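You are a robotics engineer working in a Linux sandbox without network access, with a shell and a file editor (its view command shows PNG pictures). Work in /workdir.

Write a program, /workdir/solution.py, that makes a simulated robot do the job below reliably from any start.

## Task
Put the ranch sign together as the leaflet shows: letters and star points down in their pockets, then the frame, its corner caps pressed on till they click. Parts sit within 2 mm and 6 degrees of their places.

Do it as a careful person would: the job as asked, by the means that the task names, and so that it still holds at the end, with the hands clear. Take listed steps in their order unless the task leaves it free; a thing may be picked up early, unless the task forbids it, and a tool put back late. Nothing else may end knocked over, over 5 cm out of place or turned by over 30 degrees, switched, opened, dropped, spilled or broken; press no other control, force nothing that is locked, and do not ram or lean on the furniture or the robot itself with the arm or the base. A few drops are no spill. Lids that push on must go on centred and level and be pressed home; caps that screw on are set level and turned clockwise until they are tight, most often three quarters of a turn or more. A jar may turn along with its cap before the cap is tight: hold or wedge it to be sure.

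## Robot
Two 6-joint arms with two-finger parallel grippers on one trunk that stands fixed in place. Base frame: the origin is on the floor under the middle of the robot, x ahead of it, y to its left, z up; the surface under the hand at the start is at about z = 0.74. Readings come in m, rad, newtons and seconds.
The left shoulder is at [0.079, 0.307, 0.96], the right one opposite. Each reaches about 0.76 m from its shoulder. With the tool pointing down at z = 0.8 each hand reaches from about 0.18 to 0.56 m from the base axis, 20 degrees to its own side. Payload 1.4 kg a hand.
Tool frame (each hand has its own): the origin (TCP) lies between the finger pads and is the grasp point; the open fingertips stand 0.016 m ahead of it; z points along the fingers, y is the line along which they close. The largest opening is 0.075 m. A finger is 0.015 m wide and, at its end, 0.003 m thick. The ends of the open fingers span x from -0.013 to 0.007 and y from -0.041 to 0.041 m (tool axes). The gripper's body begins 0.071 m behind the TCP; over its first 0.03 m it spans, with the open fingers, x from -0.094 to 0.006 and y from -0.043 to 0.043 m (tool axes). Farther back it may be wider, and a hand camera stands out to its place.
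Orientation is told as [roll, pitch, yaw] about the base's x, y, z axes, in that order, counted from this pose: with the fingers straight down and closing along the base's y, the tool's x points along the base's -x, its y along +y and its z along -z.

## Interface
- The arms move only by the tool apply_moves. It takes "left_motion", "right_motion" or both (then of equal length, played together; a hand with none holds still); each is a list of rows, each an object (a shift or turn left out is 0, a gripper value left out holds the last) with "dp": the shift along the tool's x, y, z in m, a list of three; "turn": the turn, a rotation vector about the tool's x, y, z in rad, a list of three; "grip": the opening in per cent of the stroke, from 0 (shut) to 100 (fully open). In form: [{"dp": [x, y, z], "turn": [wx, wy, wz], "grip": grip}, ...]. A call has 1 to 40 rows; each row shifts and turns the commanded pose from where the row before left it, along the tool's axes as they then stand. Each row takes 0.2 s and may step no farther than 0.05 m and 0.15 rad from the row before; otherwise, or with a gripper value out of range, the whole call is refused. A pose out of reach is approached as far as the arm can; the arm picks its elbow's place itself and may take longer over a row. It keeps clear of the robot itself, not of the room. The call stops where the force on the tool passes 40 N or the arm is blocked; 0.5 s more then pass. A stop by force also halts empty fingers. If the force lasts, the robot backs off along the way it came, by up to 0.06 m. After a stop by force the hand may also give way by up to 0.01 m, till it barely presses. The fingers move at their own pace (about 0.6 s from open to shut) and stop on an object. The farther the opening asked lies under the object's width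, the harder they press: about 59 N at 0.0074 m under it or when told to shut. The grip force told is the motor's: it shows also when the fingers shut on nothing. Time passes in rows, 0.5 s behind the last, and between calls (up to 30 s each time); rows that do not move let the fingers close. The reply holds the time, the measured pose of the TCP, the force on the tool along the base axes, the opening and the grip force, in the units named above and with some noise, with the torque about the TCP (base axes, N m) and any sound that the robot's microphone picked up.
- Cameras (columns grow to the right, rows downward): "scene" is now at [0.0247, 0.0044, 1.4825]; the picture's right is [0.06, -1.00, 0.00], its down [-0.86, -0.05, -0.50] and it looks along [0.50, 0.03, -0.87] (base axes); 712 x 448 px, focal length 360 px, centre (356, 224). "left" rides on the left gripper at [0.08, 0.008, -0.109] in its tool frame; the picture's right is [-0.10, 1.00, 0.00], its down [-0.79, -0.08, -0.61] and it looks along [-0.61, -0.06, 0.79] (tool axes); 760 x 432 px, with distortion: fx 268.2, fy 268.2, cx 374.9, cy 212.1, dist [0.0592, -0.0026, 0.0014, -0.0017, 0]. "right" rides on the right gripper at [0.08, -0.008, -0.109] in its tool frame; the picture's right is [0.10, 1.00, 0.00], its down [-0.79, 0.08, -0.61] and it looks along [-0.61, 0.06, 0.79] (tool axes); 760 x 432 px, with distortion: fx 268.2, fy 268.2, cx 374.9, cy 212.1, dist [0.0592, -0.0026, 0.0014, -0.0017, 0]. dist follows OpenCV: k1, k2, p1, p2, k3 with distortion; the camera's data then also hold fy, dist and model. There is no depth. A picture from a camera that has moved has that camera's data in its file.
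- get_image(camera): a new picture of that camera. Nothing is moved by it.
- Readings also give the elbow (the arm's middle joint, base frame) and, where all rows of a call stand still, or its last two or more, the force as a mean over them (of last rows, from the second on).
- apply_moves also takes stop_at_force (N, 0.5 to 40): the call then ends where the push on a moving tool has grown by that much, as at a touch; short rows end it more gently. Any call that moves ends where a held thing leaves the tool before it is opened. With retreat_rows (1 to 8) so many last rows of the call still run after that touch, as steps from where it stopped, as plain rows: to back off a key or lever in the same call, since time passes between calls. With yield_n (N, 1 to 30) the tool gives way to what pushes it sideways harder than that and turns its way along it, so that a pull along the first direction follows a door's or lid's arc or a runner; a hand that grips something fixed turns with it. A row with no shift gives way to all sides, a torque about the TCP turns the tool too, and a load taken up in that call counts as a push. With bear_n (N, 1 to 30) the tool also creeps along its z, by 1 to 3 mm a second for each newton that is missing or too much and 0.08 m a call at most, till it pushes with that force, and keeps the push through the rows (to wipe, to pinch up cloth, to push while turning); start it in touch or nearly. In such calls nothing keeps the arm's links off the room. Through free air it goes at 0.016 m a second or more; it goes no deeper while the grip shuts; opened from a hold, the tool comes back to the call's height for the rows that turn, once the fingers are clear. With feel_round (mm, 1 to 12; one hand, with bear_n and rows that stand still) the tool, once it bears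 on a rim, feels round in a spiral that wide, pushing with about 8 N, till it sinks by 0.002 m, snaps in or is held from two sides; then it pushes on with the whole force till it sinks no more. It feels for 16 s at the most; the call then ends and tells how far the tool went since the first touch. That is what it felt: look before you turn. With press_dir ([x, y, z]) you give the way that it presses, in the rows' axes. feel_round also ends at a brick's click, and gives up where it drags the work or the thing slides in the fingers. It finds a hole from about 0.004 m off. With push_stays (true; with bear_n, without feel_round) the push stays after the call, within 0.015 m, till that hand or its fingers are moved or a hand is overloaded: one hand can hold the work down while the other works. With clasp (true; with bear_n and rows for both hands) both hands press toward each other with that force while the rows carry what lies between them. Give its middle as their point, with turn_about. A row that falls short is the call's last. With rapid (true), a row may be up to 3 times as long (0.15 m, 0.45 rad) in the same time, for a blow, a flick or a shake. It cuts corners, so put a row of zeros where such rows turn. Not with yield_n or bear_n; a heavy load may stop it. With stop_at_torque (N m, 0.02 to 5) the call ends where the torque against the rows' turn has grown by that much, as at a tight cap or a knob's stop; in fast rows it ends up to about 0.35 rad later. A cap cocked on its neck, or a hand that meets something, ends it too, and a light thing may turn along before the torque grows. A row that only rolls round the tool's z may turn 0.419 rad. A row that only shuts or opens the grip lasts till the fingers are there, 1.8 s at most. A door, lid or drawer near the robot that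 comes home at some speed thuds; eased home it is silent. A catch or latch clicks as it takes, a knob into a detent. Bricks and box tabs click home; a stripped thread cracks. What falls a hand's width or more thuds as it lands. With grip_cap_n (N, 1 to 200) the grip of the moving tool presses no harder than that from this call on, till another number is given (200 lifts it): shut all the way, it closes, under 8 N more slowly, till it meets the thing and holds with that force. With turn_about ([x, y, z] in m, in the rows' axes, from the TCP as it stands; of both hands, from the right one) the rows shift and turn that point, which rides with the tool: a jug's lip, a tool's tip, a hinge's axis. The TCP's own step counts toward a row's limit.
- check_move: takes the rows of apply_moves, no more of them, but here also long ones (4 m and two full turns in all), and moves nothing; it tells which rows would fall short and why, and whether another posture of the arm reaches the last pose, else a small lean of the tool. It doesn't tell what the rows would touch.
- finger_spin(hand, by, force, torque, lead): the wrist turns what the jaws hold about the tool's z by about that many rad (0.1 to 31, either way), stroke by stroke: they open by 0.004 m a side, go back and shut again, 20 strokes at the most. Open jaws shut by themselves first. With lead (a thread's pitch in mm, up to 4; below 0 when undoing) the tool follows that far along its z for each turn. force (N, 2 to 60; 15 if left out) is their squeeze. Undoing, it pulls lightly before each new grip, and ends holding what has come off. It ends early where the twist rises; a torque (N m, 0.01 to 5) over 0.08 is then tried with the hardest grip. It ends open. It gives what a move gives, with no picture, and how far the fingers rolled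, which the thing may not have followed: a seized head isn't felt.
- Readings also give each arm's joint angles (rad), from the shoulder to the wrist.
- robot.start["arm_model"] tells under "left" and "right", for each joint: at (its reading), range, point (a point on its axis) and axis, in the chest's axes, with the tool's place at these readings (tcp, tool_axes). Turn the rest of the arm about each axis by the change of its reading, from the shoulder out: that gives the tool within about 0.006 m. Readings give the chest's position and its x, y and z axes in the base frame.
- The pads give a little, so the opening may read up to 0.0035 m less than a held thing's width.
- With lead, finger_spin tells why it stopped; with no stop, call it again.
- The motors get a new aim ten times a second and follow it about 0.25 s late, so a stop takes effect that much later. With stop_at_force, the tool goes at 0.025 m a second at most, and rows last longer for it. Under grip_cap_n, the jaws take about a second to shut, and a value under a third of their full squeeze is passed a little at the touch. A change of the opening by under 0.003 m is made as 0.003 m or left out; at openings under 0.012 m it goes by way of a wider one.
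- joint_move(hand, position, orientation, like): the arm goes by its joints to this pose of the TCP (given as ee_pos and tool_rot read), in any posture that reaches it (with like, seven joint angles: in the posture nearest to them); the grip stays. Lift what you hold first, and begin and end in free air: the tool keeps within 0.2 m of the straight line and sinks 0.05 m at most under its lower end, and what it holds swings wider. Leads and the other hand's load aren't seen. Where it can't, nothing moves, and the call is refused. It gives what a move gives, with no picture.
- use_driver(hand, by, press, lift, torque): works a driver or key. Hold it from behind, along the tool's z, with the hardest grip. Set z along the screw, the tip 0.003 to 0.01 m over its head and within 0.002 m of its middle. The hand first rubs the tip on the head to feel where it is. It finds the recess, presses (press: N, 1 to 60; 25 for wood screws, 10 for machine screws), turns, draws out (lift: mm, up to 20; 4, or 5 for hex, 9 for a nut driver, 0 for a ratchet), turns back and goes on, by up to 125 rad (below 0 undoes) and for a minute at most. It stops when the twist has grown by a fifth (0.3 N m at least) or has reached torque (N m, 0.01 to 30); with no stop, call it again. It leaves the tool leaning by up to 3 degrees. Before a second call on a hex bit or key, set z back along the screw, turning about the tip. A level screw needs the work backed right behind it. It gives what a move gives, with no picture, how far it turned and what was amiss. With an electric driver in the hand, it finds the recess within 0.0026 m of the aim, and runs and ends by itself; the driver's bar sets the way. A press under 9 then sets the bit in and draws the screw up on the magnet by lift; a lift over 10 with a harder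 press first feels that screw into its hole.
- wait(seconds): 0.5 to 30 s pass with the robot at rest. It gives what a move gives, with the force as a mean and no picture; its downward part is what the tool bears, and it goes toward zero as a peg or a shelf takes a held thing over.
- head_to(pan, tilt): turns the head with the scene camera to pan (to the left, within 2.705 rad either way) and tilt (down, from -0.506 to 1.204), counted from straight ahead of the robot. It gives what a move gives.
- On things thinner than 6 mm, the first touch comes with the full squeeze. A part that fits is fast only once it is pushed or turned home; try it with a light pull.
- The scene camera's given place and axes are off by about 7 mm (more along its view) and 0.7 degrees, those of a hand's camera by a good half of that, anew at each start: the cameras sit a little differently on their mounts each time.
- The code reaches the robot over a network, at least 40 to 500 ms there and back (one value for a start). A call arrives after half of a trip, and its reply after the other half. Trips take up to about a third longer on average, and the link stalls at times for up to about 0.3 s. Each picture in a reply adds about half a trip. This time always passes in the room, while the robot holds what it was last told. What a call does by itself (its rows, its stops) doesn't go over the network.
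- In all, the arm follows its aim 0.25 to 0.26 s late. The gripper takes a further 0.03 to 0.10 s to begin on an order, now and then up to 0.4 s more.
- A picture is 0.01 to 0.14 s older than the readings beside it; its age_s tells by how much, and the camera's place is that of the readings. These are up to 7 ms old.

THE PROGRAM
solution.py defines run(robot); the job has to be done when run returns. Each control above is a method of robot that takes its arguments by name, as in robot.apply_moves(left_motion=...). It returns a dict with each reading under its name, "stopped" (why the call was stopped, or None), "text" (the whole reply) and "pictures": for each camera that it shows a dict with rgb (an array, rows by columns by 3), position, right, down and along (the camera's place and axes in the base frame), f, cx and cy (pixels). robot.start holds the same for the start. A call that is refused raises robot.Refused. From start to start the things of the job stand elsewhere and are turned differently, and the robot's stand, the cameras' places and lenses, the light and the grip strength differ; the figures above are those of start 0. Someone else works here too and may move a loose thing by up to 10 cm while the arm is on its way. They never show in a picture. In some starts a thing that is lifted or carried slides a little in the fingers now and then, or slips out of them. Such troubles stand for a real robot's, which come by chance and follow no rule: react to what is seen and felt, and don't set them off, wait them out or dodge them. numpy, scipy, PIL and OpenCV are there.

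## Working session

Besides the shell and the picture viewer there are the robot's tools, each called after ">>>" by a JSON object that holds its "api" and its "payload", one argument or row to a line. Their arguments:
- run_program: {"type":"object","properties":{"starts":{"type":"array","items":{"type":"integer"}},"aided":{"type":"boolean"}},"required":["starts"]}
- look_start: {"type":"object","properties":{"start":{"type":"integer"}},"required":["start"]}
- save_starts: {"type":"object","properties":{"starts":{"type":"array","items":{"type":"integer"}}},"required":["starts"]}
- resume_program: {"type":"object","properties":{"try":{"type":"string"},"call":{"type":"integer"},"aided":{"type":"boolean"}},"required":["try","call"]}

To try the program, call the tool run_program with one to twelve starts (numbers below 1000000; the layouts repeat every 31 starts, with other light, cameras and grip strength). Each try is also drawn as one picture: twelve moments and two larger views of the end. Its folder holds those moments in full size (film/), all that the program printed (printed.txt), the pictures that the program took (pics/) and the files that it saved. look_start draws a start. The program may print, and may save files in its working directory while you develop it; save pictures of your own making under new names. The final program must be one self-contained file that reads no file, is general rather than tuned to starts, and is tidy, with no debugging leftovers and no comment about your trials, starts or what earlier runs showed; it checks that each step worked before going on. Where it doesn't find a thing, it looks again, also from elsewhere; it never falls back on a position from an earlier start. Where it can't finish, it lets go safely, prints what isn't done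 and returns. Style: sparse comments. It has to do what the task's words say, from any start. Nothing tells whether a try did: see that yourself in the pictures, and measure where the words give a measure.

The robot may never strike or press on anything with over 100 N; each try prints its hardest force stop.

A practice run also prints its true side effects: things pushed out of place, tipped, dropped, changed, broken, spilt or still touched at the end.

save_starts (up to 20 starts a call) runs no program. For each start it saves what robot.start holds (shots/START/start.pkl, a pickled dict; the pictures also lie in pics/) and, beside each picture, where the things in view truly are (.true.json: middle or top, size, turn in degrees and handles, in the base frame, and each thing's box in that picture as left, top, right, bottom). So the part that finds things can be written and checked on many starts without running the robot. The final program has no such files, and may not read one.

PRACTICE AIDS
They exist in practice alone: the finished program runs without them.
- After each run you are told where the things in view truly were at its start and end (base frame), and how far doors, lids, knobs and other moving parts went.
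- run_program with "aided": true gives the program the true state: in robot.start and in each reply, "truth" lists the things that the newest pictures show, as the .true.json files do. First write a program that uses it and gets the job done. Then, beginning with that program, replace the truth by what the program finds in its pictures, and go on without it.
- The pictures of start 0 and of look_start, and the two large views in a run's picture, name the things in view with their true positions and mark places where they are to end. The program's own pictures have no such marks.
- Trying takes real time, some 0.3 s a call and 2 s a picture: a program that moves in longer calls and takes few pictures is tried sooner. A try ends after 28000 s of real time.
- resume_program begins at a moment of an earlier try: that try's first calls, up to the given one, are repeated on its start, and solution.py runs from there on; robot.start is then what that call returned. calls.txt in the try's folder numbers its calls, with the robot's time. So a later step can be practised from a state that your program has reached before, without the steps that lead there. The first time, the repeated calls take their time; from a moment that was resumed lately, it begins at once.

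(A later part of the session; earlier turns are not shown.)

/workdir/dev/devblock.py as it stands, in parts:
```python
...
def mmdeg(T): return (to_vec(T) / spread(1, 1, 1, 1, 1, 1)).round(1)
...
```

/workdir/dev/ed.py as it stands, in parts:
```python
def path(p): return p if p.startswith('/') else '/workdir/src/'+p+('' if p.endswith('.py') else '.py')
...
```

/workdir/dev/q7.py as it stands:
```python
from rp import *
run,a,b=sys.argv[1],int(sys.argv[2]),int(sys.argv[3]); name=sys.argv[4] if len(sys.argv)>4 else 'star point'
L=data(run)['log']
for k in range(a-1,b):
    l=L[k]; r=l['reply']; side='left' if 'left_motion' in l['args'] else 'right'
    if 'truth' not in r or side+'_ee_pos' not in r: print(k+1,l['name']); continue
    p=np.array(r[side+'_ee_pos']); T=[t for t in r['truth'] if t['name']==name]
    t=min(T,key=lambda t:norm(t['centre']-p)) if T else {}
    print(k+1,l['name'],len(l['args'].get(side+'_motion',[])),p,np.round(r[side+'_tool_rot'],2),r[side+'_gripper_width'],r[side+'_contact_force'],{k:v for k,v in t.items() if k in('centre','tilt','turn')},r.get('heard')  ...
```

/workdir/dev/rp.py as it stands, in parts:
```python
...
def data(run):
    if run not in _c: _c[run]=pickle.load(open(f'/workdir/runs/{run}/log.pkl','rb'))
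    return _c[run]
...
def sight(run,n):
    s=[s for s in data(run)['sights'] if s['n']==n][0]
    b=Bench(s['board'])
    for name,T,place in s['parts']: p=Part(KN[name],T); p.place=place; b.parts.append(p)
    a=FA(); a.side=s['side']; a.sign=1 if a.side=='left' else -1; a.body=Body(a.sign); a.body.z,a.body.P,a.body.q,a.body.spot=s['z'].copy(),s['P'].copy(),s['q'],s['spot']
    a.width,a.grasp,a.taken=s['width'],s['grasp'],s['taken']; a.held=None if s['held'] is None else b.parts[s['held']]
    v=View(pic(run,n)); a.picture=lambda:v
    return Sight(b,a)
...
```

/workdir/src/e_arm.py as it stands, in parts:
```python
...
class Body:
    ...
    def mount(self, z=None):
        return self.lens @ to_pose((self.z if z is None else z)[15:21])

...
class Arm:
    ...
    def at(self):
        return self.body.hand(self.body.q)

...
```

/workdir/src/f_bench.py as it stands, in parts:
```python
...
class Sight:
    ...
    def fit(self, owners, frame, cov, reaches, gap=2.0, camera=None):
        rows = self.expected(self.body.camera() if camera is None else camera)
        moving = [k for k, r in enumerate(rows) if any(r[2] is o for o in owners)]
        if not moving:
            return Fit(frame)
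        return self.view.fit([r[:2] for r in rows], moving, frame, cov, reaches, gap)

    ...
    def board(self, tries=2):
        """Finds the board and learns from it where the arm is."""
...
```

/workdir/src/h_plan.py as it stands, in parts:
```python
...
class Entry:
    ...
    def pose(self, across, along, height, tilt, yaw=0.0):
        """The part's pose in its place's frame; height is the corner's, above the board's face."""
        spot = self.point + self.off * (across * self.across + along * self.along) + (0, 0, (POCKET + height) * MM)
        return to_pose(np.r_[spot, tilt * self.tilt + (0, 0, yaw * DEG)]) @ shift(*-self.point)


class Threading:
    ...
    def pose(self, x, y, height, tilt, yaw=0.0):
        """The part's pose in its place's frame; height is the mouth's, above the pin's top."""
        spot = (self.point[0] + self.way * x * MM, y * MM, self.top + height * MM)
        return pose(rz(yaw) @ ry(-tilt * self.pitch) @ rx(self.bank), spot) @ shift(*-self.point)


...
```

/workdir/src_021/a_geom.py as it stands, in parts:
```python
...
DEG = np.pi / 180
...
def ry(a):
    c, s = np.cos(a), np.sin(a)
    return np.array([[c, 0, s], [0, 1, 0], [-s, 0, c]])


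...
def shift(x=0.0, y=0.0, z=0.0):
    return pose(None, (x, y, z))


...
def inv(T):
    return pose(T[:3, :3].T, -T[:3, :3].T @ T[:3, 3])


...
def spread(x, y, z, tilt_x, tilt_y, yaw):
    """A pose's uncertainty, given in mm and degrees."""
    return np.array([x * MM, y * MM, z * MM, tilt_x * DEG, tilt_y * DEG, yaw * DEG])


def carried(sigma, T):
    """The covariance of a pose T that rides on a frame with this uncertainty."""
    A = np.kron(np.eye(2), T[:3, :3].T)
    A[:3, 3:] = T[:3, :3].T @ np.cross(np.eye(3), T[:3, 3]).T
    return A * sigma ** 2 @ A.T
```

```bash
cd /workdir/dev; cp -r ../src ../src_026; cat sm.py; grep -c "" ../runs/026_*/out.txt; grep -H "FAIL\|TROUBLE\|LOOSE\|RULED\|STOP\|resync" ../runs/026_*/out.txt | sed 's/^..\/runs\/026_start//; s/out.txt//; s/b0[^h]*h/h/' | cut -c1-300; tail -n 42 ../runs/026_start36/out.txt | cut -c1-330
```

```text
import sys,re,glob
for run in sorted(glob.glob('/workdir/runs/'+sys.argv[1])):
    s=open(run+'/out.txt').read(); print('==',run[14:])
    s=re.sub(r'\[[^\]]*\]|\([-\d. ]+\)','',s)
    s=re.sub(r'#\d+ |\b[bph][01]\.\d\d[/|]?[\d.]* |\bd\d+\.\d |miss |end |w-[\d.]+|down |-> |lean |\(via[^)]*\)|HEARD snap|calibrated \w+ \d|TRUTH |tilt 0\b','',s)
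    s=re.sub(r'\n\s+(try|LEFT)',r' \1',s); s=re.sub(r'\n\s*(s\d)',r' \1',s); s=re.sub(r'\n\s*\n',' ',s); s=re.sub(r'\n ',' ',s); s=re.sub(' +',' ',s)
    s=re.sub(r's(\d\.\d\d)/\d+ off ',r's\1/',s).replace('star point','st').replace(' rail','').replace('left','L').replace('right','R').replace('to None','relay').replace('try ','t').replace('True','T').replace('False','F')
    print(s[:int(sys.argv[2]) if len(sys.argv)>2 else 6000])
../runs/026_start32/out.txt:90
../runs/026_start36/out.txt:101
../runs/026_start39/out.txt:85
../runs/026_start40/out.txt:91
../runs/026_start41/out.txt:87
../runs/026_start45/out.txt:99
32/:TROUBLE the part isn't where it was
36/:  try 0 #67 h0.78 [ 0.9 0.1 -2.1 0.3 -1.3 0. ] end [ 2.1 1.3 4.9 0.1 -1.1 0.2] FAIL
36/:LOOSE long rail TRUTH z0.758 tilt 0
39/:TROUBLE the part isn't where it was
40/:  try 0 (resync [8.1 1.8 9.3 0. 1.1 0. ] )
45/:  try 2 #22 h0.20|0.22 [0.6 0.6 4.4 0.9 1.6 1.8] end [-15.1 2.1 15. 0.3 3.5 0.4] FAIL
45/:  try 0 STOP stopped in row 5 (left hand): the held thing left the tool; the commanded pose is now the measured one
45/:TROUBLE stopped in row 5 (left hand): the held thing left the tool; the commanded pose is now the measured one
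45/:TROUBLE the fingers didn't close on the part
45/:768 cap right lean -15 to 2 (resync [ 8.4 -3.5 -1.2 0.5 0.4 0.7] )
45/:839 DRAG cap left 40 [0.587 0.035] [-8. -3.922 18.876] (resync [ 8. 15.4 15.7 -1.2 1.6 -1.5] )
#308 b0.77/777 d2.2 s0.83/246 rise 0.1 inspected short rail 1 1
look [0.488 0.161] 18 2 True []
595 long rail left lean 10 to 1 #313 b0.81/464 d2.8 p0.95/428 [-0.6 0.1 -0.2] #315 p0.79/298 [-0.2 0.1 -0. ] miss [ 1.9 -1. -0.2] w-0.2 w-0.9 
  try 0 (via 21 0 ) #320 b0.69/1155 d0.8 h0.82 [-1.9 0.1 0.7 0. -0.5 -0.3] (-5.4 -1.9 0.0) S(2.8 -1.0 -3.7) (2.0 -1.3 -11.6) (0.2 -0.2 -10.5) (0.2 -1.1 -15.7) end [ 0.2 -0.2 0.2 -0.1 0.3 0.4] HOME
#329 b0.69/1325 d1.3 s0.80/349 rise -0.2   LEFT True TRUTH z0.766 tilt 0
633 long rail left lean 28 to 0 #331 b0.98/93 d2.4 p0.93/425 [-4.8 1.5 0.4] #333 p0.68/323 [0.1 0.2 0.1] miss [1.2 1. 0.7] w-0.6 w-1.1 
  try 3 (via 21 0 ) #338 b0.64/1190 d4.6 h0.26|0.36 [ 1.8 0.1 -0.9 0.3 0.3 0.2] (-6.9 0.3 -1.2) (-3.0 -0.3 -4.7) S(2.1 -1.2 -3.8) (1.1 -4.1 -2.5) (-5.2 0.3 -3.8) S(7.6 1.4 -3.5) (8.5 -0.0 -12.1) (6.1 0.1 -10.2) (-1.1 20.2 -22.6) end [-1.2 21.8 -8.6 8.7 1. 0.1] HOME
#351 b0.52/1201 d2.3 s0.43/304 rise -0.2   LEFT True TRUTH z0.758 tilt 0
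#353 b0.67/1317 d2.0 s0.65/660 rise 0.1 inspected long rail 1 1
#355 b0.68/1550 d1.8 s0.57/544 rise -0.2 inspected long rail 1 1
#357 b0.54/694 d2.4 s0.22/189 rise 12.2 inspected long rail 0 1
#359 b0.27/203 d0.0 s0.04/21 rise 8.3 inspected long rail 0 1
LOOSE long rail TRUTH z0.758 tilt 0
695 EXAMINE long rail [0.591 0.161] #361 b0.60/842 d2.2 r [(0.49, 0)] lean 0.65 24 is 0 TRUTH z0.758 tilt 0
look [0.488 0.161] 18 2 True [('long rail', 0.66, True)]
704 EXAMINE long rail [0.625 0.154] #366 b0.57/601 d1.5 r [(0.51, 0)] lean 0.45 1 is 0 TRUTH z0.758 tilt 0
709 DRAG long rail left 52 [0.625 0.154] [-160. -11. 16.] #368 b0.46/149 d3.7 p0.66/542 [ 5. 0.3 -0.2] #370 p0.35/248 [0. 0. 0.] over [ 1.059 -0.083 10.256] on [ 4.009 -1.215 4.765] #372 off [-2.021 24.72 8.069]
#374 look [0.488 0.161] 18 2 True [('long rail', 0.66, True)]
730 EXAMINE long rail [0.625 0.178] #380 b0.57/651 d2.2 r [(0.55, 0)] lean 0.53 1 is 0 TRUTH z0.758 tilt 0
735 DRAG long rail left 56 [0.623 0.183] [-160. -11. 16.] #382 b0.40/103 d0.0 p0.62/506 [-1.9 0.1 -0.1] #384 p0.40/259 [-0.6 0.2 0.2] over [-1.345 0.283 8.689] on [ 2.607 -2.359 4.337] #386 off [ 2.415 29.388 5.614]
#388 look [0.488 0.161] 18 2 True [('long rail', 0.81, True)]
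755 EXAMINE long rail [0.656 0.204] #394 b0.61/753 d2.1 r [(0.57, 0)] lean 0.57 0 is 0 TRUTH z0.748 tilt 0
look [0.488 0.161] 18 2 True [('long rail', 0.81, True)]
766 EXAMINE long rail [0.656 0.204] #399 b0.61/753 d2.1 r [(0.57, 0)] lean 0.57 0 is 0 TRUTH z0.748 tilt 0
look [0.488 0.161] 18 2 True [('long rail', 0.8, True)]
777 EXAMINE long rail [0.656 0.204] #404 b0.63/752 d1.9 r [(0.58, 0)] lean 0.58 0 is 0 TRUTH z0.748 tilt 0
look [0.488 0.161] 18 2 True [('long rail', 0.8, True)]
788 EXAMINE long rail [0.656 0.204] #409 b0.64/752 d1.8 r [(0.58, 0)] lean 0.57 0 is 0 TRUTH z0.748 tilt 0
look [0.488 0.161] 18 2 True [('long rail', 0.81, True)]
799 EXAMINE long rail [0.656 0.204] #414 b0.62/767 d1.5 r [(0.57, 0)] lean 0.57 0 is 0 TRUTH z0.748 tilt 0
look [0.488 0.161] 18 2 True [('long rail', 0.8, True)]
810 EXAMINE long rail [0.656 0.204] #419 b0.63/743 d1.6 r [(0.58, 0)] lean 0.58 0 is 0 TRUTH z0.748 tilt 0
look [0.488 0.161] 18 2 True [('long rail', 0.8, True)]
820 EXAMINE long rail [0.656 0.204] #424 b0.61/768 d1.7 r [(0.57, 0)] lean 0.57 0 is 0 TRUTH z0.748 tilt 0
look [0.488 0.161] 18 2 True [('long rail', 0.81, True)]
831 EXAMINE long rail [0.656 0.204] #429 b0.61/763 d0.8 r [(0.56, 0)] lean 0.56 0 is 0 TRUTH z0.748 tilt 0
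look [0.488 0.161] 18 2 True [('long rail', 0.8, True)]
842 EXAMINE long rail [0.656 0.204] #434 b0.62/743 d1.8 r [(0.56, 0)] lean 0.56 0 is 0 TRUTH z0.748 tilt 0
look [0.488 0.161] 18 2 True [('long rail', 0.81, True)]
853 EXAMINE long rail [0.656 0.204] #439 b0.63/755 d1.0 r [(0.56, 0)] lean 0.56 0 is 0 TRUTH z0.748 tilt 0

real 1135 cpu 50 clock 862.6
```

```bash
cd /workdir/dev; python rp.py "[('026_start36',[333,338,351,361,366,439])]" "n=2,scale=.85"; python q7.py 026_start36 336 351 'long frame rail' | cut -c1-220
```

```text
336 apply_moves 1 [0.5234 0.6298 0.766 ] [ 0.04 -0.47 -0.03] 0.0209 [-5.4, -3.5, -0.2] {'centre': [0.642, 0.626, 0.749], 'tilt': 0} 
337 apply_moves 24 [0.5811 0.2691 0.8098] [ 0.09 -0.57 -1.61] 0.0209 [-0.6, 0.5, -0.6] {'centre': [0.585, 0.155, 0.808], 'tilt': 8} 
338 get_image
339 apply_moves 6 [0.5835 0.2651 0.7996] [ 0.08 -0.58 -1.6 ] 0.0209 [-4.2, 1.3, 0.8] {'centre': [0.588, 0.151, 0.798], 'tilt': 8} 
340 apply_moves 9 [0.583  0.2614 0.7964] [ 0.08 -0.58 -1.6 ] 0.0209 [2.7, 2.0, 5.1] {'centre': [0.589, 0.147, 0.783], 'tilt': 5} 
341 apply_moves 8 [0.582  0.2564 0.7974] [ 0.08 -0.58 -1.6 ] 0.0209 [2.9, 3.5, 2.2] {'centre': [0.587, 0.143, 0.783], 'tilt': 5} 
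342 apply_moves 14 [0.58   0.2566 0.7973] [ 0.07 -0.52 -1.58] 0.0209 [-4.1, 1.6, 0.9] {'centre': [0.586, 0.143, 0.783], 'tilt': 4} 
343 apply_moves 9 [0.5833 0.2642 0.7984] [ 0.07 -0.58 -1.6 ] 0.0209 [-2.4, -0.5, 1.9] {'centre': [0.588, 0.147, 0.789], 'tilt': 5} 
344 apply_moves 8 [0.5844 0.2515 0.7989] [ 0.08 -0.59 -1.6 ] 0.0209 [4.2, 2.2, 2.1] {'centre': [0.59, 0.137, 0.788], 'tilt': 5} 
345 apply_moves 14 [0.5833 0.2497 0.7887] [ 0.08 -0.53 -1.6 ] 0.0209 [2.8, -0.5, -1.0] {'centre': [0.587, 0.134, 0.782], 'tilt': 6} 
346 apply_moves 22 [0.5829 0.2513 0.789 ] [ 0.08 -0.47 -1.62] 0.0209 [4.2, -0.1, -0.6] {'centre': [0.584, 0.135, 0.781], 'tilt': 7} 
347 apply_moves 25 [0.6029 0.2578 0.7759] [ 0.16 -0.44 -1.63] 0.0209 [4.7, -0.5, -0.3] {'centre': [0.609, 0.144, 0.765], 'tilt': 10} 
348 apply_moves 2 [0.6055 0.2578 0.7785] [ 0.16 -0.44 -1.63] 0.0209 [-7.7, 0.7, -0.6] {'centre': [0.609, 0.144, 0.767], 'tilt': 10} 
349 apply_moves 1 [0.6063 0.2583 0.7797] [ 0.17 -0.44 -1.63] 0.0259 [-1.9, 0.0, -0.4] {'centre': [0.613, 0.144, 0.758], 'tilt': 0} 
350 apply_moves 6 [0.6073 0.2583 0.8265] [ 0.18 -0.43 -1.64] 0.0259 [0.9, 0.3, -2.2] {'centre': [0.613, 0.144, 0.758], 'tilt': 0} 
351 get_image
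```

View /workdir/view/a.png

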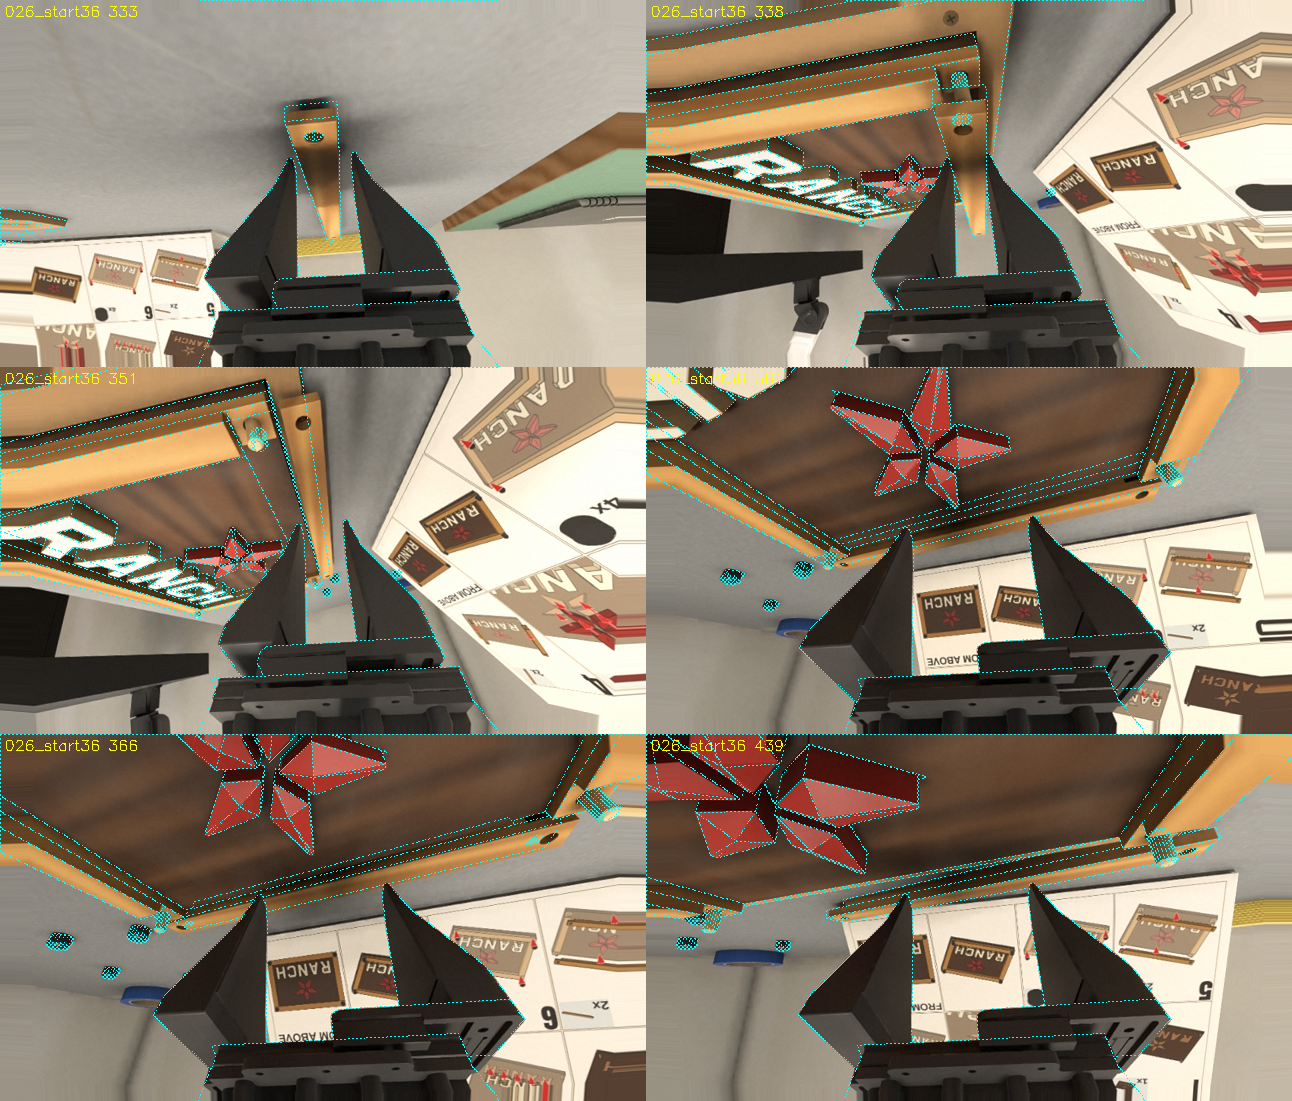

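```bash
cd /workdir/dev; python rp.py "[('026_start36',[338,320])]" "n=2,scale=2.6,roi=(250,30,490,300),raw=True"; python q7.py 026_start36 331 338 'long frame rail' | cut -c1-220; python - <<'E'
from rp import *
L=data('026_start36')['log']
for n in range(333,346): print(n,[ (t['centre'],t['yaw'],t['tilt'],t['foot_top_z']) for t in L[n-1]['reply']['truth'] if t['name']=='long frame rail' and t['centre'][0]>.5], L[n-1]['reply'].get('left_grip_force'))
S=sight('026_start36',338); S.board(); print((S.arm.at@S.arm.taken)[:3,3], S.bench.board[:3,3])
E
```

```text
331 get_image
332 apply_moves 6 [0.5213 0.6291 0.7619] [ 0.04 -0.46 -0.03] 0.0361 [0.0, 0.8, 1.0] {'centre': [0.642, 0.625, 0.748], 'tilt': 0} 
333 get_image
334 apply_moves 2 [0.5229 0.629  0.7646] [ 0.04 -0.47 -0.03] 0.0361 [0.7, 1.0, 1.0] {'centre': [0.642, 0.625, 0.748], 'tilt': 0} 
335 apply_moves 1 [0.5236 0.6295 0.7662] [ 0.04 -0.47 -0.03] 0.0214 [-4.0, -2.8, 0.2] {'centre': [0.642, 0.626, 0.749], 'tilt': 0} 
336 apply_moves 1 [0.5234 0.6298 0.766 ] [ 0.04 -0.47 -0.03] 0.0209 [-5.4, -3.5, -0.2] {'centre': [0.642, 0.626, 0.749], 'tilt': 0} 
337 apply_moves 24 [0.5811 0.2691 0.8098] [ 0.09 -0.57 -1.61] 0.0209 [-0.6, 0.5, -0.6] {'centre': [0.585, 0.155, 0.808], 'tilt': 8} 
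338 get_image
333 [([0.642, 0.625, 0.748], -2.0, 0, [0.74, 0.756])] None
334 [([0.642, 0.625, 0.748], -2.0, 0, [0.74, 0.756])] 0.0
335 [([0.642, 0.626, 0.749], -3.0, 0, [0.74, 0.757])] 12.6
336 [([0.642, 0.626, 0.749], -3.0, 0, [0.74, 0.757])] 49.8
337 [([0.585, 0.155, 0.808], -90.0, 8, [0.782, 0.834])] 49.6
338 [([0.585, 0.155, 0.808], -90.0, 8, [0.782, 0.834])] None
339 [([0.588, 0.151, 0.798], -90.0, 8, [0.772, 0.824])] 49.3
340 [([0.589, 0.147, 0.783], -89.0, 5, [0.774, 0.793])] 49.5
341 [([0.587, 0.143, 0.783], -89.0, 5, [0.774, 0.792])] 49.7
342 [([0.586, 0.143, 0.783], -89.0, 4, [0.774, 0.792])] 49.5
343 [([0.588, 0.147, 0.789], -90.0, 5, [0.774, 0.804])] 49.6
344 [([0.59, 0.137, 0.788], -89.0, 5, [0.774, 0.802])] 49.4
345 [([0.587, 0.134, 0.782], -90.0, 6, [0.761, 0.802])] 49.9
[0.5907 0.1706 0.8005] [0.4881 0.1613 0.7575]
```

View /workdir/view/a.png

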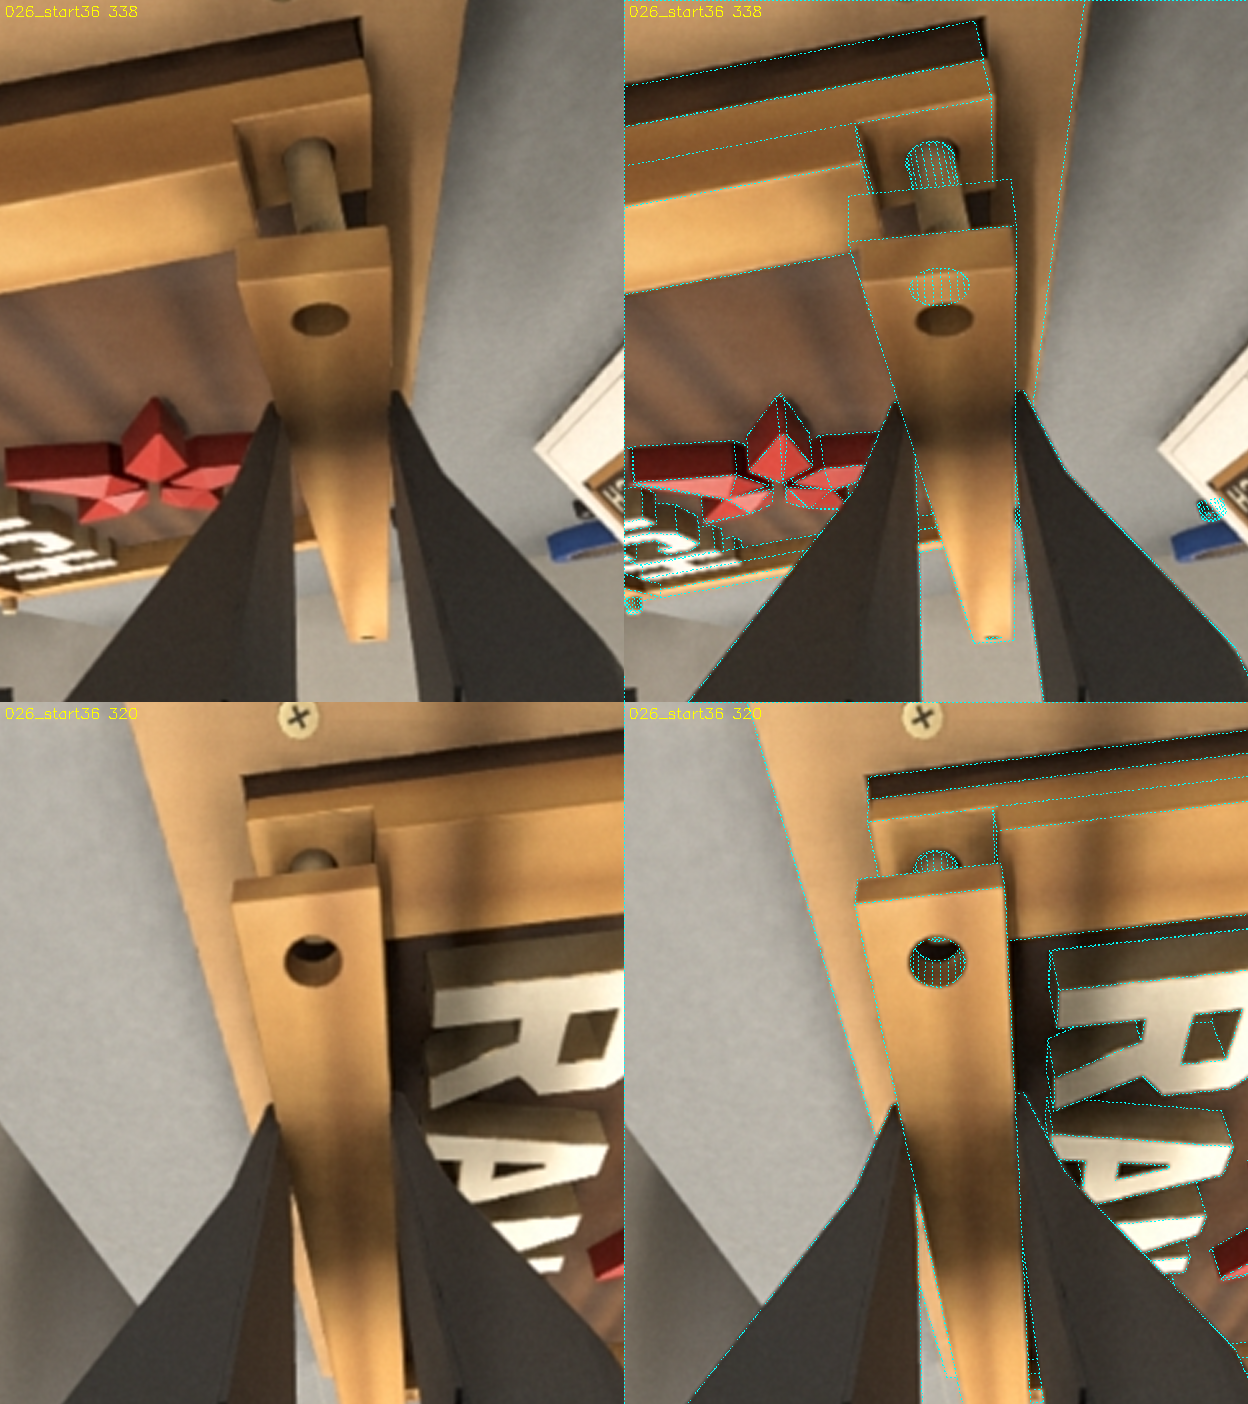

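```bash
cd /workdir/dev; cat > q13.py <<'E'
from rp import *
import os
R=[]
for run in [os.path.basename(p) for p in sorted(glob.glob('../runs/'+sys.argv[1]))]:
    D=data(run); L=D['log']; rests={r[-1]:r for r in D['rests']}
    for g,l in enumerate(L):
        if l['args'].get('grip_cap_n')!=12: continue
        side='left' if 'left_motion' in l['args'] else 'right'
        mv=[i for i in range(g) if L[i]['name']=='apply_moves']
        relaxed=len(L[mv[-1]]['args'][side+'_motion'])==2
        a=mv[-2] if relaxed else mv[-1]
        P=lambda i:np.array(L[i]['reply'][side+'_ee_pos']); Q=lambda i:np.delete(L[i]['reply'][side+'_joint angles'],2)
        sg=np.array([1,1,1,1,-1,1])
        r=rests[a+1]
        R.append((int(run.split('start')[1]),g+1,*(P(mv[-1])-P(a))*1e3,*(P(g+1)-P(a))*1e3,*(Q(g+1)-Q(a))*1e3,*r[3],*(r[6]-r[2])*1e3,r[2][2],np.abs(r[5]).max()>0))
R=np.array(R); np.set_printoptions(precision=1)
print(len(R),'relax',R[:,2:5].mean(0),R[:,2:5].std(0),'total',R[:,5:8].mean(0),R[:,5:8].std(0),np.percentile(R[:,7],[1,5,25,50,75,95,99]))
print('joints along play',(R[:,8:14]*R[:,14:20]).mean(0),R[:,8:14].std(0))
for r in R[np.argsort(-np.abs(R[:,7]))[:int(sys.argv[2])]]: print(r[:2].astype(int),r[2:5],r[5:8],'dq',r[8:14].round(),'play',r[14:20].round(),'miss',r[20:26].round(),r[26:])
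E
python q13.py '021_*' 8; python q13.py '026_*' 16
```

```text
146 relax [0. 0. 0.] [0. 0. 0.] total [-0.7  0.  -1.9] [1.  0.7 1.5] [-5.9 -4.9 -2.5 -1.6 -0.8 -0.1  0.1]
joints along play [-0.1  3.2  3.5  4.5 -0.3  0.5] [1.5 3.2 5.  6.3 2.6 3.6]
[ 62 190] [0. 0. 0.] [-1.1  0.  -6.3] dq [ 0. 16. -9.  2.  0.  0.] play [ 1.  1.  1. -1. -1.  1.] miss [ 1. -8. 14. -8. -5.  7.] [0.5 1. ]
[ 90 101] [0. 0. 0.] [-2.7 -0.5 -6. ] dq [ 2.  7. 11. -9.  2. -7.] play [ 1.  1.  1. -1.  1. -1.] miss [ 2. -0.  1. -2.  0.  4.] [1.1 0. ]
[ 64 152] [0. 0. 0.] [-1.4  0.1 -5.8] dq [ 2. 10.  2. -5. -1. -2.] play [-1.  1.  1. -1.  1. -1.] miss [-1. -6. 12. -7.  0.  3.] [0.5 1. ]
[ 81 404] [0. 0. 0.] [-3.3 -0.1 -5.7] dq [  0.   5.  14. -10.   0.  -5.] play [ 0.  1.  1. -1. -0. -1.] miss [ 2. -1. -1. -1.  2.  4.] [1.1 0. ]
[ 74 133] [0. 0. 0.] [-2.7  1.5 -5.6] dq [ 2. 11.  4.  4.  2.  9.] play [-1.  1.  1. -1.  1. -1.] miss [ 3. -3.  5. -3. -3.  6.] [1.1 0. ]
[ 74 185] [0. 0. 0.] [ 0.   0.  -5.6] dq [ 0. 14. -5. -7.  0.  7.] play [ 1.  1.  1. -1. -1.  1.] miss [-0. -8. 17. -4. -0. -5.] [0.6 0. ]
[ 74 385] [0. 0. 0.] [-1.6 -0.4 -5.4] dq [-2.  9.  7. -9.  0.  0.] play [ 1.  1.  1. -1. -1.  1.] miss [ 2. -6.  5. -8.  0.  0.] [1. 1.]
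[ 81 322] [0. 0. 0.] [-0.5 -0.2 -4.9] dq [ 0.  9.  1. -9.  2. -2.] play [ 0.  1.  1. -1.  1.  1.] miss [ -0.   5. -10.  10.  -0.   5.] [0.9 1. ]
132 relax [ 0.2 -0.   0.6] [0.9 0.7 1.1] total [ 0.5 -0.   0.6] [1.  0.7 1.2] [-1.9 -0.7  0.1  0.3  0.8  3.3  4.3]
joints along play [-0.1 -0.5 -1.2 -0.4  0.  -0.1] [1.7 1.2 5.4 4.  1.3 1.8]
[ 45 345] [ 5.1 -1.6  8.1] [ 6.5 -2.2  6.1] dq [ -2.   4. -28.   2.   0.  -2.] play [-1.  1. -1. -1. -1. -1.] miss [-1. -5.  4. -5.  3. -2.] [0.8 0. ]
[ 41 338] [ 0.2 -0.8  0.9] [3.6 0.1 4.4] dq [ -2.   2. -21.   9.   0.   2.] play [ 1.  1.  1. -1. -1. -1.] miss [-0.  3. -9.  7.  5.  3.] [0.8 0. ]
[ 36 335] [ 1.6 -0.1  2.7] [2.1 0.7 4.1] dq [  0.   0. -18.  12.  -2.   0.] play [ 1.  1.  1. -1.  1. -1.] miss [ 3.  2. -3. -2. -9. -1.] [0.9 0. ]
[ 45 169] [ 1.6 -0.7  3.3] [ 1.8 -0.7  3.8] dq [  0.   0. -16.  12.   0.   0.] play [ 1.  1.  1. -1. -1.  1.] miss [ 1. -1.  6. -5.  0. -2.] [1.2 0. ]
[ 39 129] [ 0.5 -0.1  1.4] [ 1.7 -0.5  3.7] dq [ -2.  -1. -11.   5.   0.   0.] play [-1.  1.  1. -1.  1. -1.] miss [-1.  7. -8.  0.  2. -4.] [0.9 1. ]
[ 45 433] [-0.2 -1.4  2. ] [ 2.  -1.5  3.4] dq [ 2. -1. -9.  5.  0.  0.] play [ 1.  1.  1. -1.  1. -1.] miss [-1. -2. -2.  5. -3. -1.] [1.2 0. ]
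[40 44] [ 1.6 -0.6  2.4] [ 3.2 -1.9  3.4] dq [ -2.   0. -16.   4.   0.  -2.] play [-1.  1.  1. -1.  0.  0.] miss [-0.  6. -8.  2.  1.  1.] [1. 1.]
[ 36 114] [2.5 1.4 4.4] [2.1 0.9 3.2] dq [  0.   0. -11.   5.   0.   0.] play [ 1.  1.  1. -1.  1. -1.] miss [ 3.  0.  7. -9. -4.  4.] [1. 0.]
[ 32 157] [ 1.9 -0.4  3.8] [ 2.1 -0.4  3.2] dq [ -2.   0. -12.   8.   0.   0.] play [-1.  1.  1. -1.  1. -1.] miss [  1.   5. -10.   8.  -3.   7.] [1.1 0. ]
[ 45 379] [ 1.2 -0.4  2.5] [ 2.3 -0.2  3. ] dq [ -2.   0. -14.   9.   0.   0.] play [ 1.  1.  1. -1.  1. -1.] miss [ 0.  5. -5.  9. -1. -1.] [1.1 0. ]
[ 45 314] [ 1.3 -0.5  1.5] [3.  1.  2.6] dq [  2.   0. -12.   8.  -1.   0.] play [ 1.  1.  1. -1.  1.  1.] miss [-1.  3. -9. 12. -5.  1.] [1.8 0. ]
[ 36 317] [2.2 1.3 2.2] [2.3 1.3 2.4] dq [ 0.  0. -8.  0. -2. -2.] play [-1.  1.  1. -1.  1. -1.] miss [-2.  2. -3. -1. -3.  4.] [1.3 0. ]
[39 68] [-1.4 -0.3 -2.5] [-1.4 -0.2 -2.3] dq [-2.  0. 13. -5.  0.  0.] play [ 1.  1.  1. -1. -1.  1.] miss [ 1. -4. 12. -7. -4. -4.] [1. 0.]
[41 55] [-1.   0.3 -1.6] [-1.1  0.5 -2. ] dq [ 1.  3. -1.  0.  2. -2.] play [-1.  1.  1. -1.  1. -1.] miss [ -1.  -8.  25. -30.   4.  -5.] [1. 1.]
[36 20] [ 0.2 -0.8  2.1] [ 0.2 -0.8  2. ] dq [ 1.  0. -7.  7.  0.  0.] play [ 1.  1.  1. -1. -1.  1.] miss [  2.   7. -12.   5.  -1.   2.] [0.8 1. ]
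[ 41 150] [-1.3  0.   0.8] [0.3 0.7 1.8] dq [ 2.  0. -5.  4.  3.  4.] play [-1.  1.  1. -1.  1. -1.] miss [-1.  2. -4.  1. -1.  9.] [1.3 0. ]
```

```bash
cd /workdir/dev; python - <<'E'
from rp import *
S=sight('026_start36',338); S.board(); arm=S.arm; mount=S.body.mount(); res=[]
t0=time.time()
for x in (-.01,0,.01):
  for z in (-.005,0,.005):
    for pitch in (-5,0,5):
        P=arm.taken@shift(-.11,0,.011); arm.grasp=P@shift(x,0,z)@pose(ry(pitch*DEG))@shift(.11,0,-.011)
        f=S.fit([arm.held],inv(mount)@arm.grasp,carried(spread(4,1,3,1,4,2),arm.grasp),(16,8,3,2))
        res.append((f.share,f.count,x,z,pitch,mount@f.T))
print(time.time()-t0)
res.sort(key=lambda r:-r[0])
for r in res[:14]: print(round(r[0],2),r[1:5],mmdeg(shift(.11,0,-.011)@inv(arm.taken)@r[5]@shift(-.11,0,.011)))
E
grep -h -o "h0\.[0-9|.]* " ../runs/026_*/out.txt | tr -d 'h\n' | cut -c1-1500
```

```text
2.146818161010742
0.36 (171, 0.01, 0, 5) [ 5.8  0.  -0.2 -0.3  0.5 -0.4]
0.36 (170, 0, 0.005, -5) [ 5.7  0.  -0.1 -0.3  0.5 -0.4]
0.36 (170, 0.01, -0.005, -5) [ 5.9 -0.  -0.2 -0.4  0.5 -0.4]
0.36 (170, 0.01, -0.005, 0) [ 5.9 -0.  -0.2 -0.4  0.5 -0.4]
0.36 (169, 0, 0, 0) [ 5.7  0.  -0.1 -0.3  0.5 -0.4]
0.36 (169, 0, 0, 5) [ 5.8  0.  -0.2 -0.3  0.5 -0.4]
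0.36 (169, 0.01, -0.005, 5) [ 5.9 -0.  -0.3 -0.4  0.5 -0.4]
0.36 (169, 0.01, 0, -5) [ 5.8  0.  -0.2 -0.3  0.5 -0.4]
0.36 (169, 0.01, 0, 0) [ 5.8  0.  -0.2 -0.3  0.5 -0.4]
0.36 (169, 0.01, 0.005, -5) [ 5.8  0.  -0.2 -0.3  0.5 -0.4]
0.36 (169, 0.01, 0.005, 0) [ 5.8  0.  -0.2 -0.3  0.5 -0.4]
0.35 (168, 0, 0.005, 0) [ 5.7  0.  -0.1 -0.3  0.5 -0.4]
0.35 (168, 0, 0.005, 5) [ 5.7  0.  -0.1 -0.3  0.5 -0.4]
0.35 (168, 0, -0.005, 5) [ 5.8  0.  -0.2 -0.3  0.5 -0.4]
0.62|0.62 0.80 0.80 0.73 0.81 0.73 0.29|0.28 0.61|0.59 0.58|0.60 0.46|0.47 0.50|0.53 0.65|0.64 0.67 0.52|0.51 0.71 0.76 0.68 0.52|0.65 0.55|0.56 0.81 0.73 0.00|0.00 0.49|0.52 0.55|0.55 0.51|0.52 0.64|0.64 0.78 0.74 0.70 0.39|0.40 0.59|0.59 0.50|0.51 0.64|0.64 0.41|0.44 0.58|0.57 0.65|0.64 0.45|0.44 0.57|0.57 0.64|0.64 0.69 0.75 0.82 0.26|0.36 0.73 0.96 0.73 0.72 0.89 0.75 0.44|0.44 0.63|0.63 0.57|0.56 0.39|0.43 0.54|0.54 0.73 0.65 0.74 0.65 0.69 0.71 0.84 0.68 0.84 0.78 0.71 0.73 0.66 0.74 0.84 0.69 0.50|0.50 0.58|0.55 0.42|0.43 0.56|0.55 0.71 0.65 0.58|0.58 0.69 0.68 0.69 0.74 0.68 0.71 0.51|0.60 0.73 0.68 0.85 0.75 0.82 0.79 0.78 0.70 0.80 0.73 0.57|0.61 0.40|0.40 0.47|0.49 0.70 0.66 0.72 0.62|0.62 0.72 0.73 0.61|0.61 0.57|0.57 0.73 0.81 0.90 0.75 0.00|0.00 0.65|0.63 0.20|0.22 0.21|0.68 0.69 0.71 0.64|0.64 0.70 0.49|0.51 0.59|0.59 0.55|0.54 0.53|0.59 0.35|0.36 0.57|0.55 0.50|0.55 0.76 0.76 0.69 0.48|0.47 0.55|0.64 0.73 0.72 0.66 
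```

```bash
cd /workdir/dev; grep -H "h0.00\|h0.2[0-9]\|h0.3[0-9]" ../runs/026_*/out.txt | sed 's/^..\/runs\/026_start//; s/out.txt//' | cut -c1-250; sed -n 1,16p ../runs/026_start45/out.txt | cut -c1-260;  grep -n -B2 -A12 "held thing left" ../runs/026_start45/out.txt | cut -c1-260 | tail -n 32
```

```text
32/:  try 0 #122 b0.81/1006 d1.3 h0.29|0.28 [-0.9 0.3 -0. -0.2 -1.1 -0.5] end [-1.6 -1.2 -0.3 0. 0.2 0.3] HOME
32/:#404 b0.61/999 d1.1 h0.00|0.00 [-0. -0. -0. 0. 0. -0.] down [-0.1 0.3 -1. 0.1 -0. -0. ]
36/:#117 b0.75/974 d3.3 h0.39|0.40 [ 0.2 0.1 0.8 0.1 -0.6 -0.3] down [ 0.3 -2.6 0.2 -0.3 -0. -0.1]
36/:  try 3 (via 21 0 ) #338 b0.64/1190 d4.6 h0.26|0.36 [ 1.8 0.1 -0.9 0.3 0.3 0.2] (-6.9 0.3 -1.2) (-3.0 -0.3 -4.7) S(2.1 -1.2 -3.8) (1.1 -4.1 -2.5) (-5.2 0.3 -3.8) S(7.6 1.4 -3.5) (8.5 -0.0 -12.1) (6.1 0.1 -10.2) (-1.1 20.2 -22.6) end [-1.2 21.8 -8
39/:  try 0 #175 b0.68/1222 d1.5 h0.39|0.43 [-0.8 0.2 1.3 0.3 -1.2 -0.5] end [ 0.1 -1.2 -0.9 -0.1 0.1 0.1] HOME
41/:#410 b0.59/1108 d2.6 h0.00|0.00 [-0. -0. -0. -0. 0. -0.] down [ 0.5 -0.2 0.6 0. 0.1 -0.2]
45/:  try 2 #22 b0.77/486 d3.0 h0.20|0.22 [0.6 0.6 4.4 0.9 1.6 1.8] end [-15.1 2.1 15. 0.3 3.5 0.4] FAIL
45/:  try 2 #26 b0.78/455 d2.7 h0.21|0.68 [ 4.3 -0.1 3.6 -1.2 -11.7 0.6] end [-1.1 -1.8 -1. 0.9 2.5 -0. ] HOME
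45/:#172 b0.68/599 d1.1 h0.35|0.36 [-1.8 0.7 2.5 0.1 -1.2 -0.6] down [ 1.4 -1.4 -0.3 -0.5 -0.2 0.1]
look [0.435 0.045] 18 2 True []
4 R right lean 28 to 0 #6 b0.90/1073 d2.5 #8 b0.93/1188 d2.6 #10 b0.90/936 d1.7 #12 b0.87/999 d1.5 calibrated right 4
#14 b0.00/0 p0.84/342 [-0.2 -4.7 2.1] #16 p0.77/368 [0.3 0.5 0.1] miss [-2. 0.1 -0.6] w-0.4 w-1.3 
  try 2 #22 b0.77/486 d3.0 h0.20|0.22 [0.6 0.6 4.4 0.9 1.6 1.8] end [-15.1 2.1 15. 0.3 3.5 0.4] FAIL
  try 2 #26 b0.78/455 d2.7 h0.21|0.68 [ 4.3 -0.1 3.6 -1.2 -11.7 0.6] end [-1.1 -1.8 -1. 0.9 2.5 -0. ] HOME
#31 b0.80/619 d0.8 s0.73/270 rise -0.2   LEFT True TRUTH z0.762 tilt 0
65 A right lean 0 to 0 #33 b0.92/429 d1.8 p0.87/244 [-1.3 -1.2 -1. ] #35 p0.77/283 [-0.1 0.1 0. ] miss [-1.9 0.6 -0.6] w-0.6 w-1.2 
  try 2 #40 b0.77/895 d1.3 h0.69 [ 0.7 0.3 0.4 0.1 -0.2 -0.5] end [ 0.1 -1.3 -0.4 -0.4 -0.1 0.1] HOME
#45 b0.79/1045 d2.6 s0.92/241 rise -0.7   LEFT True TRUTH z0.762 tilt 0
95 N right lean 10 to 0 #48 b0.00/0 p0.87/312 [-1.8 -0.3 -0.7] #50 p0.86/381 [-1. -1. 0.2] miss [-1.5 -1. 0.7] w-0.4 w-1.0 
  try 1 #55 b0.63/1129 d1.0 h0.71 [-0.2 0.2 -0.3 0.2 -1.1 0.1] end [-0.3 0.3 0.2 0.1 -0.2 0. ] HOME
#60 b0.73/1279 d1.5 s0.79/265 rise -0.1   LEFT True TRUTH z0.762 tilt 0
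131 C right lean 0 to 0 #62 b0.93/597 d1.5 p0.73/277 [-0. -0.6 3.5] #64 p0.63/295 [-0.1 -0.1 0.2] miss [-0.6 -0.7 -1.2] w-0.4 w-1.0 
  try 3 #69 b0.84/954 d0.6 h0.64|0.64 [ 0.6 0.1 -0.1 0.7 -0.4 -0.1] end [ 0.5 1. -0. 0.1 0. -0.2] HOME
#74 b0.78/979 d1.0 s0.65/226 rise -0.0   LEFT True TRUTH z0.762 tilt 0
158 H right lean -15 to 0 #76 b0.00/0 p0.95/314 [-1.1 -0.6 -3.1] #78 p0.84/365 [ 0.3 0.1 -0. ] miss [-0.1 -1.3 0.3] w-0.4 w-1.0 
47-look [0.435 0.045] 18 2 True []
48-466 short rail left lean 0 to 1 #228 b0.76/1095 d1.8 p0.98/385 [4.5 2.5 0.7] #230 p0.76/266 [0.1 0.3 0.1] miss [-3.2 -0.9 -2.1] miss [1.5 0.5 1. ] w-0.4 w-0.7 
49:  try 0 STOP stopped in row 5 (left hand): the held thing left the tool; the commanded pose is now the measured one
50-
51:TROUBLE stopped in row 5 (left hand): the held thing left the tool; the commanded pose is now the measured one
52-look [0.435 0.045] 18 2 True [('short rail', 0.83, True)]
53-485 EXAMINE short rail [0.418 0.268] #240 b0.68/960 d1.3 r [(0.92, 0)] is 0 TRUTH z0.748 tilt 0
54-489 short rail left lean 10 to 1 #242 b0.77/1099 d1.2 p0.97/401 [-1. 0.2 0. ] #244 p0.93/373 [0.1 0.1 0. ] miss [ 0.8 0.9 -0.5] w-0.4 w-0.7 
55-  try 0 #249 b0.76/1240 d1.4 h0.76 [-0.2 -0.1 -0.8 0.1 -0.9 0. ] (-6.8 0.9 0.4) (-2.2 -0.9 0.4) S(1.8 1.5 -1.2) (0.9 0.9 -7.6) (-0.2 1.5 -8.8) (-0.0 1.3 -23.0) end [-0. 1.8 0.4 0.1 0.6 0.3] HOME
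56-#259 b0.65/1272 d1.6 s0.92/355 rise -0.2   LEFT True TRUTH z0.766 tilt 0
57-528 short rail left lean 10 to 0 #261 b0.79/1023 d1.3 p0.97/486 [3.5 0. 0.9] #263 p0.86/347 [ 0.1 -0.3 0. ] miss [0.1 1.1 0.1] w-0.4 w-0.7 
58-  try 0 #268 b0.73/1284 d1.7 h0.76 [ 0.1 0.1 -0.4 -0.3 -1.1 0.2] (-5.3 2.3 0.3) (-5.0 1.9 0.4) S(4.2 1.9 -7.3) (2.9 0.7 -13.9) (2.4 0.3 -13.7) (2.6 -0.6 -23.4) end [ 2.6 -0.5 0.9 0.4 0.1 0.1] HOME
59-#278 b0.70/1378 d3.8 s0.94/360 rise 0.5   LEFT True TRUTH z0.766 tilt 0
60-#280 b0.79/1284 d2.4 s0.91/551 rise 2.3 inspected short rail 1 1
61-#282 b0.76/1188 d1.4 s0.84/554 rise -0.2 inspected short rail 1 1
62-#284 b0.71/1175 d2.8 s0.51/239 rise 0.9 inspected short rail 1 1
63-#286 b0.56/476 d2.5 s0.41/355 rise 0.8 inspected short rail 1 1
```

```bash
cd /workdir/dev; python rp.py "[('026_start45',[22,172]),('026_start32',[122,404]),('026_start41',[410]),('026_start36',[117])]" "n=4,scale=1.7,roi=(280,70,470,290),raw=True"; grep -n "#40[0-9]" ../runs/026_start32/out.txt | cut -c1-200;  grep -n -B1 -A5 "didn't close" ../runs/026_start45/out.txt | cut -c1-260
```

```text
85:#404 b0.61/999 d1.1 h0.00|0.00 [-0. -0. -0. 0. 0. -0.] down [-0.1 0.3 -1. 0.1 -0. -0. ]
76-696 cap left lean 28 to 0 #341 b0.59/572 d1.3 p0.94/49 [ 2.2 -1.4 -0. ] #343 p0.62/13 [-0.1 -0.3 -0. ] miss [ 1.2 -0.5 -0.3] w-19.8 
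77:TROUBLE the fingers didn't close on the part
78-look [0.435 0.045] 18 2 True [('cap', 0.74, True)]
79-717 EXAMINE cap [0.588 0.035] #351 b0.57/738 d1.6 r [(0.46, 2), (0.45, 1), (0.35, 1), (0.31, 1)] lean 0.61 32 is 1 
80-723 cap right lean 0 to 1 #354 b0.82/834 d1.8 p1.00/54 [ 1.6 -1.4 0. ] #356 p0.92/60 [-0. 0. 0.] miss [ 6.4 -2.7 1.5] miss [ 1. -2.1 0.2] w-0.9 w-1.2 
81-  try 1 #362 b0.61/1036 d0.7 h0.55|0.64 [ 0.4 0.2 -1.2 0.1 0.5 0. ] (-7.8 5.4 -0.7) (-5.8 2.1 -0.4) (-5.7 0.7 -0.3) S(2.2 -0.2 -2.5) (0.6 0.3 -6.4) HEARD snap (-2.2 0.1 -8.4) (-0.7 0.7 -7.6) HOME
82-  LEFT True TRUTH z0.783 tilt 0
```

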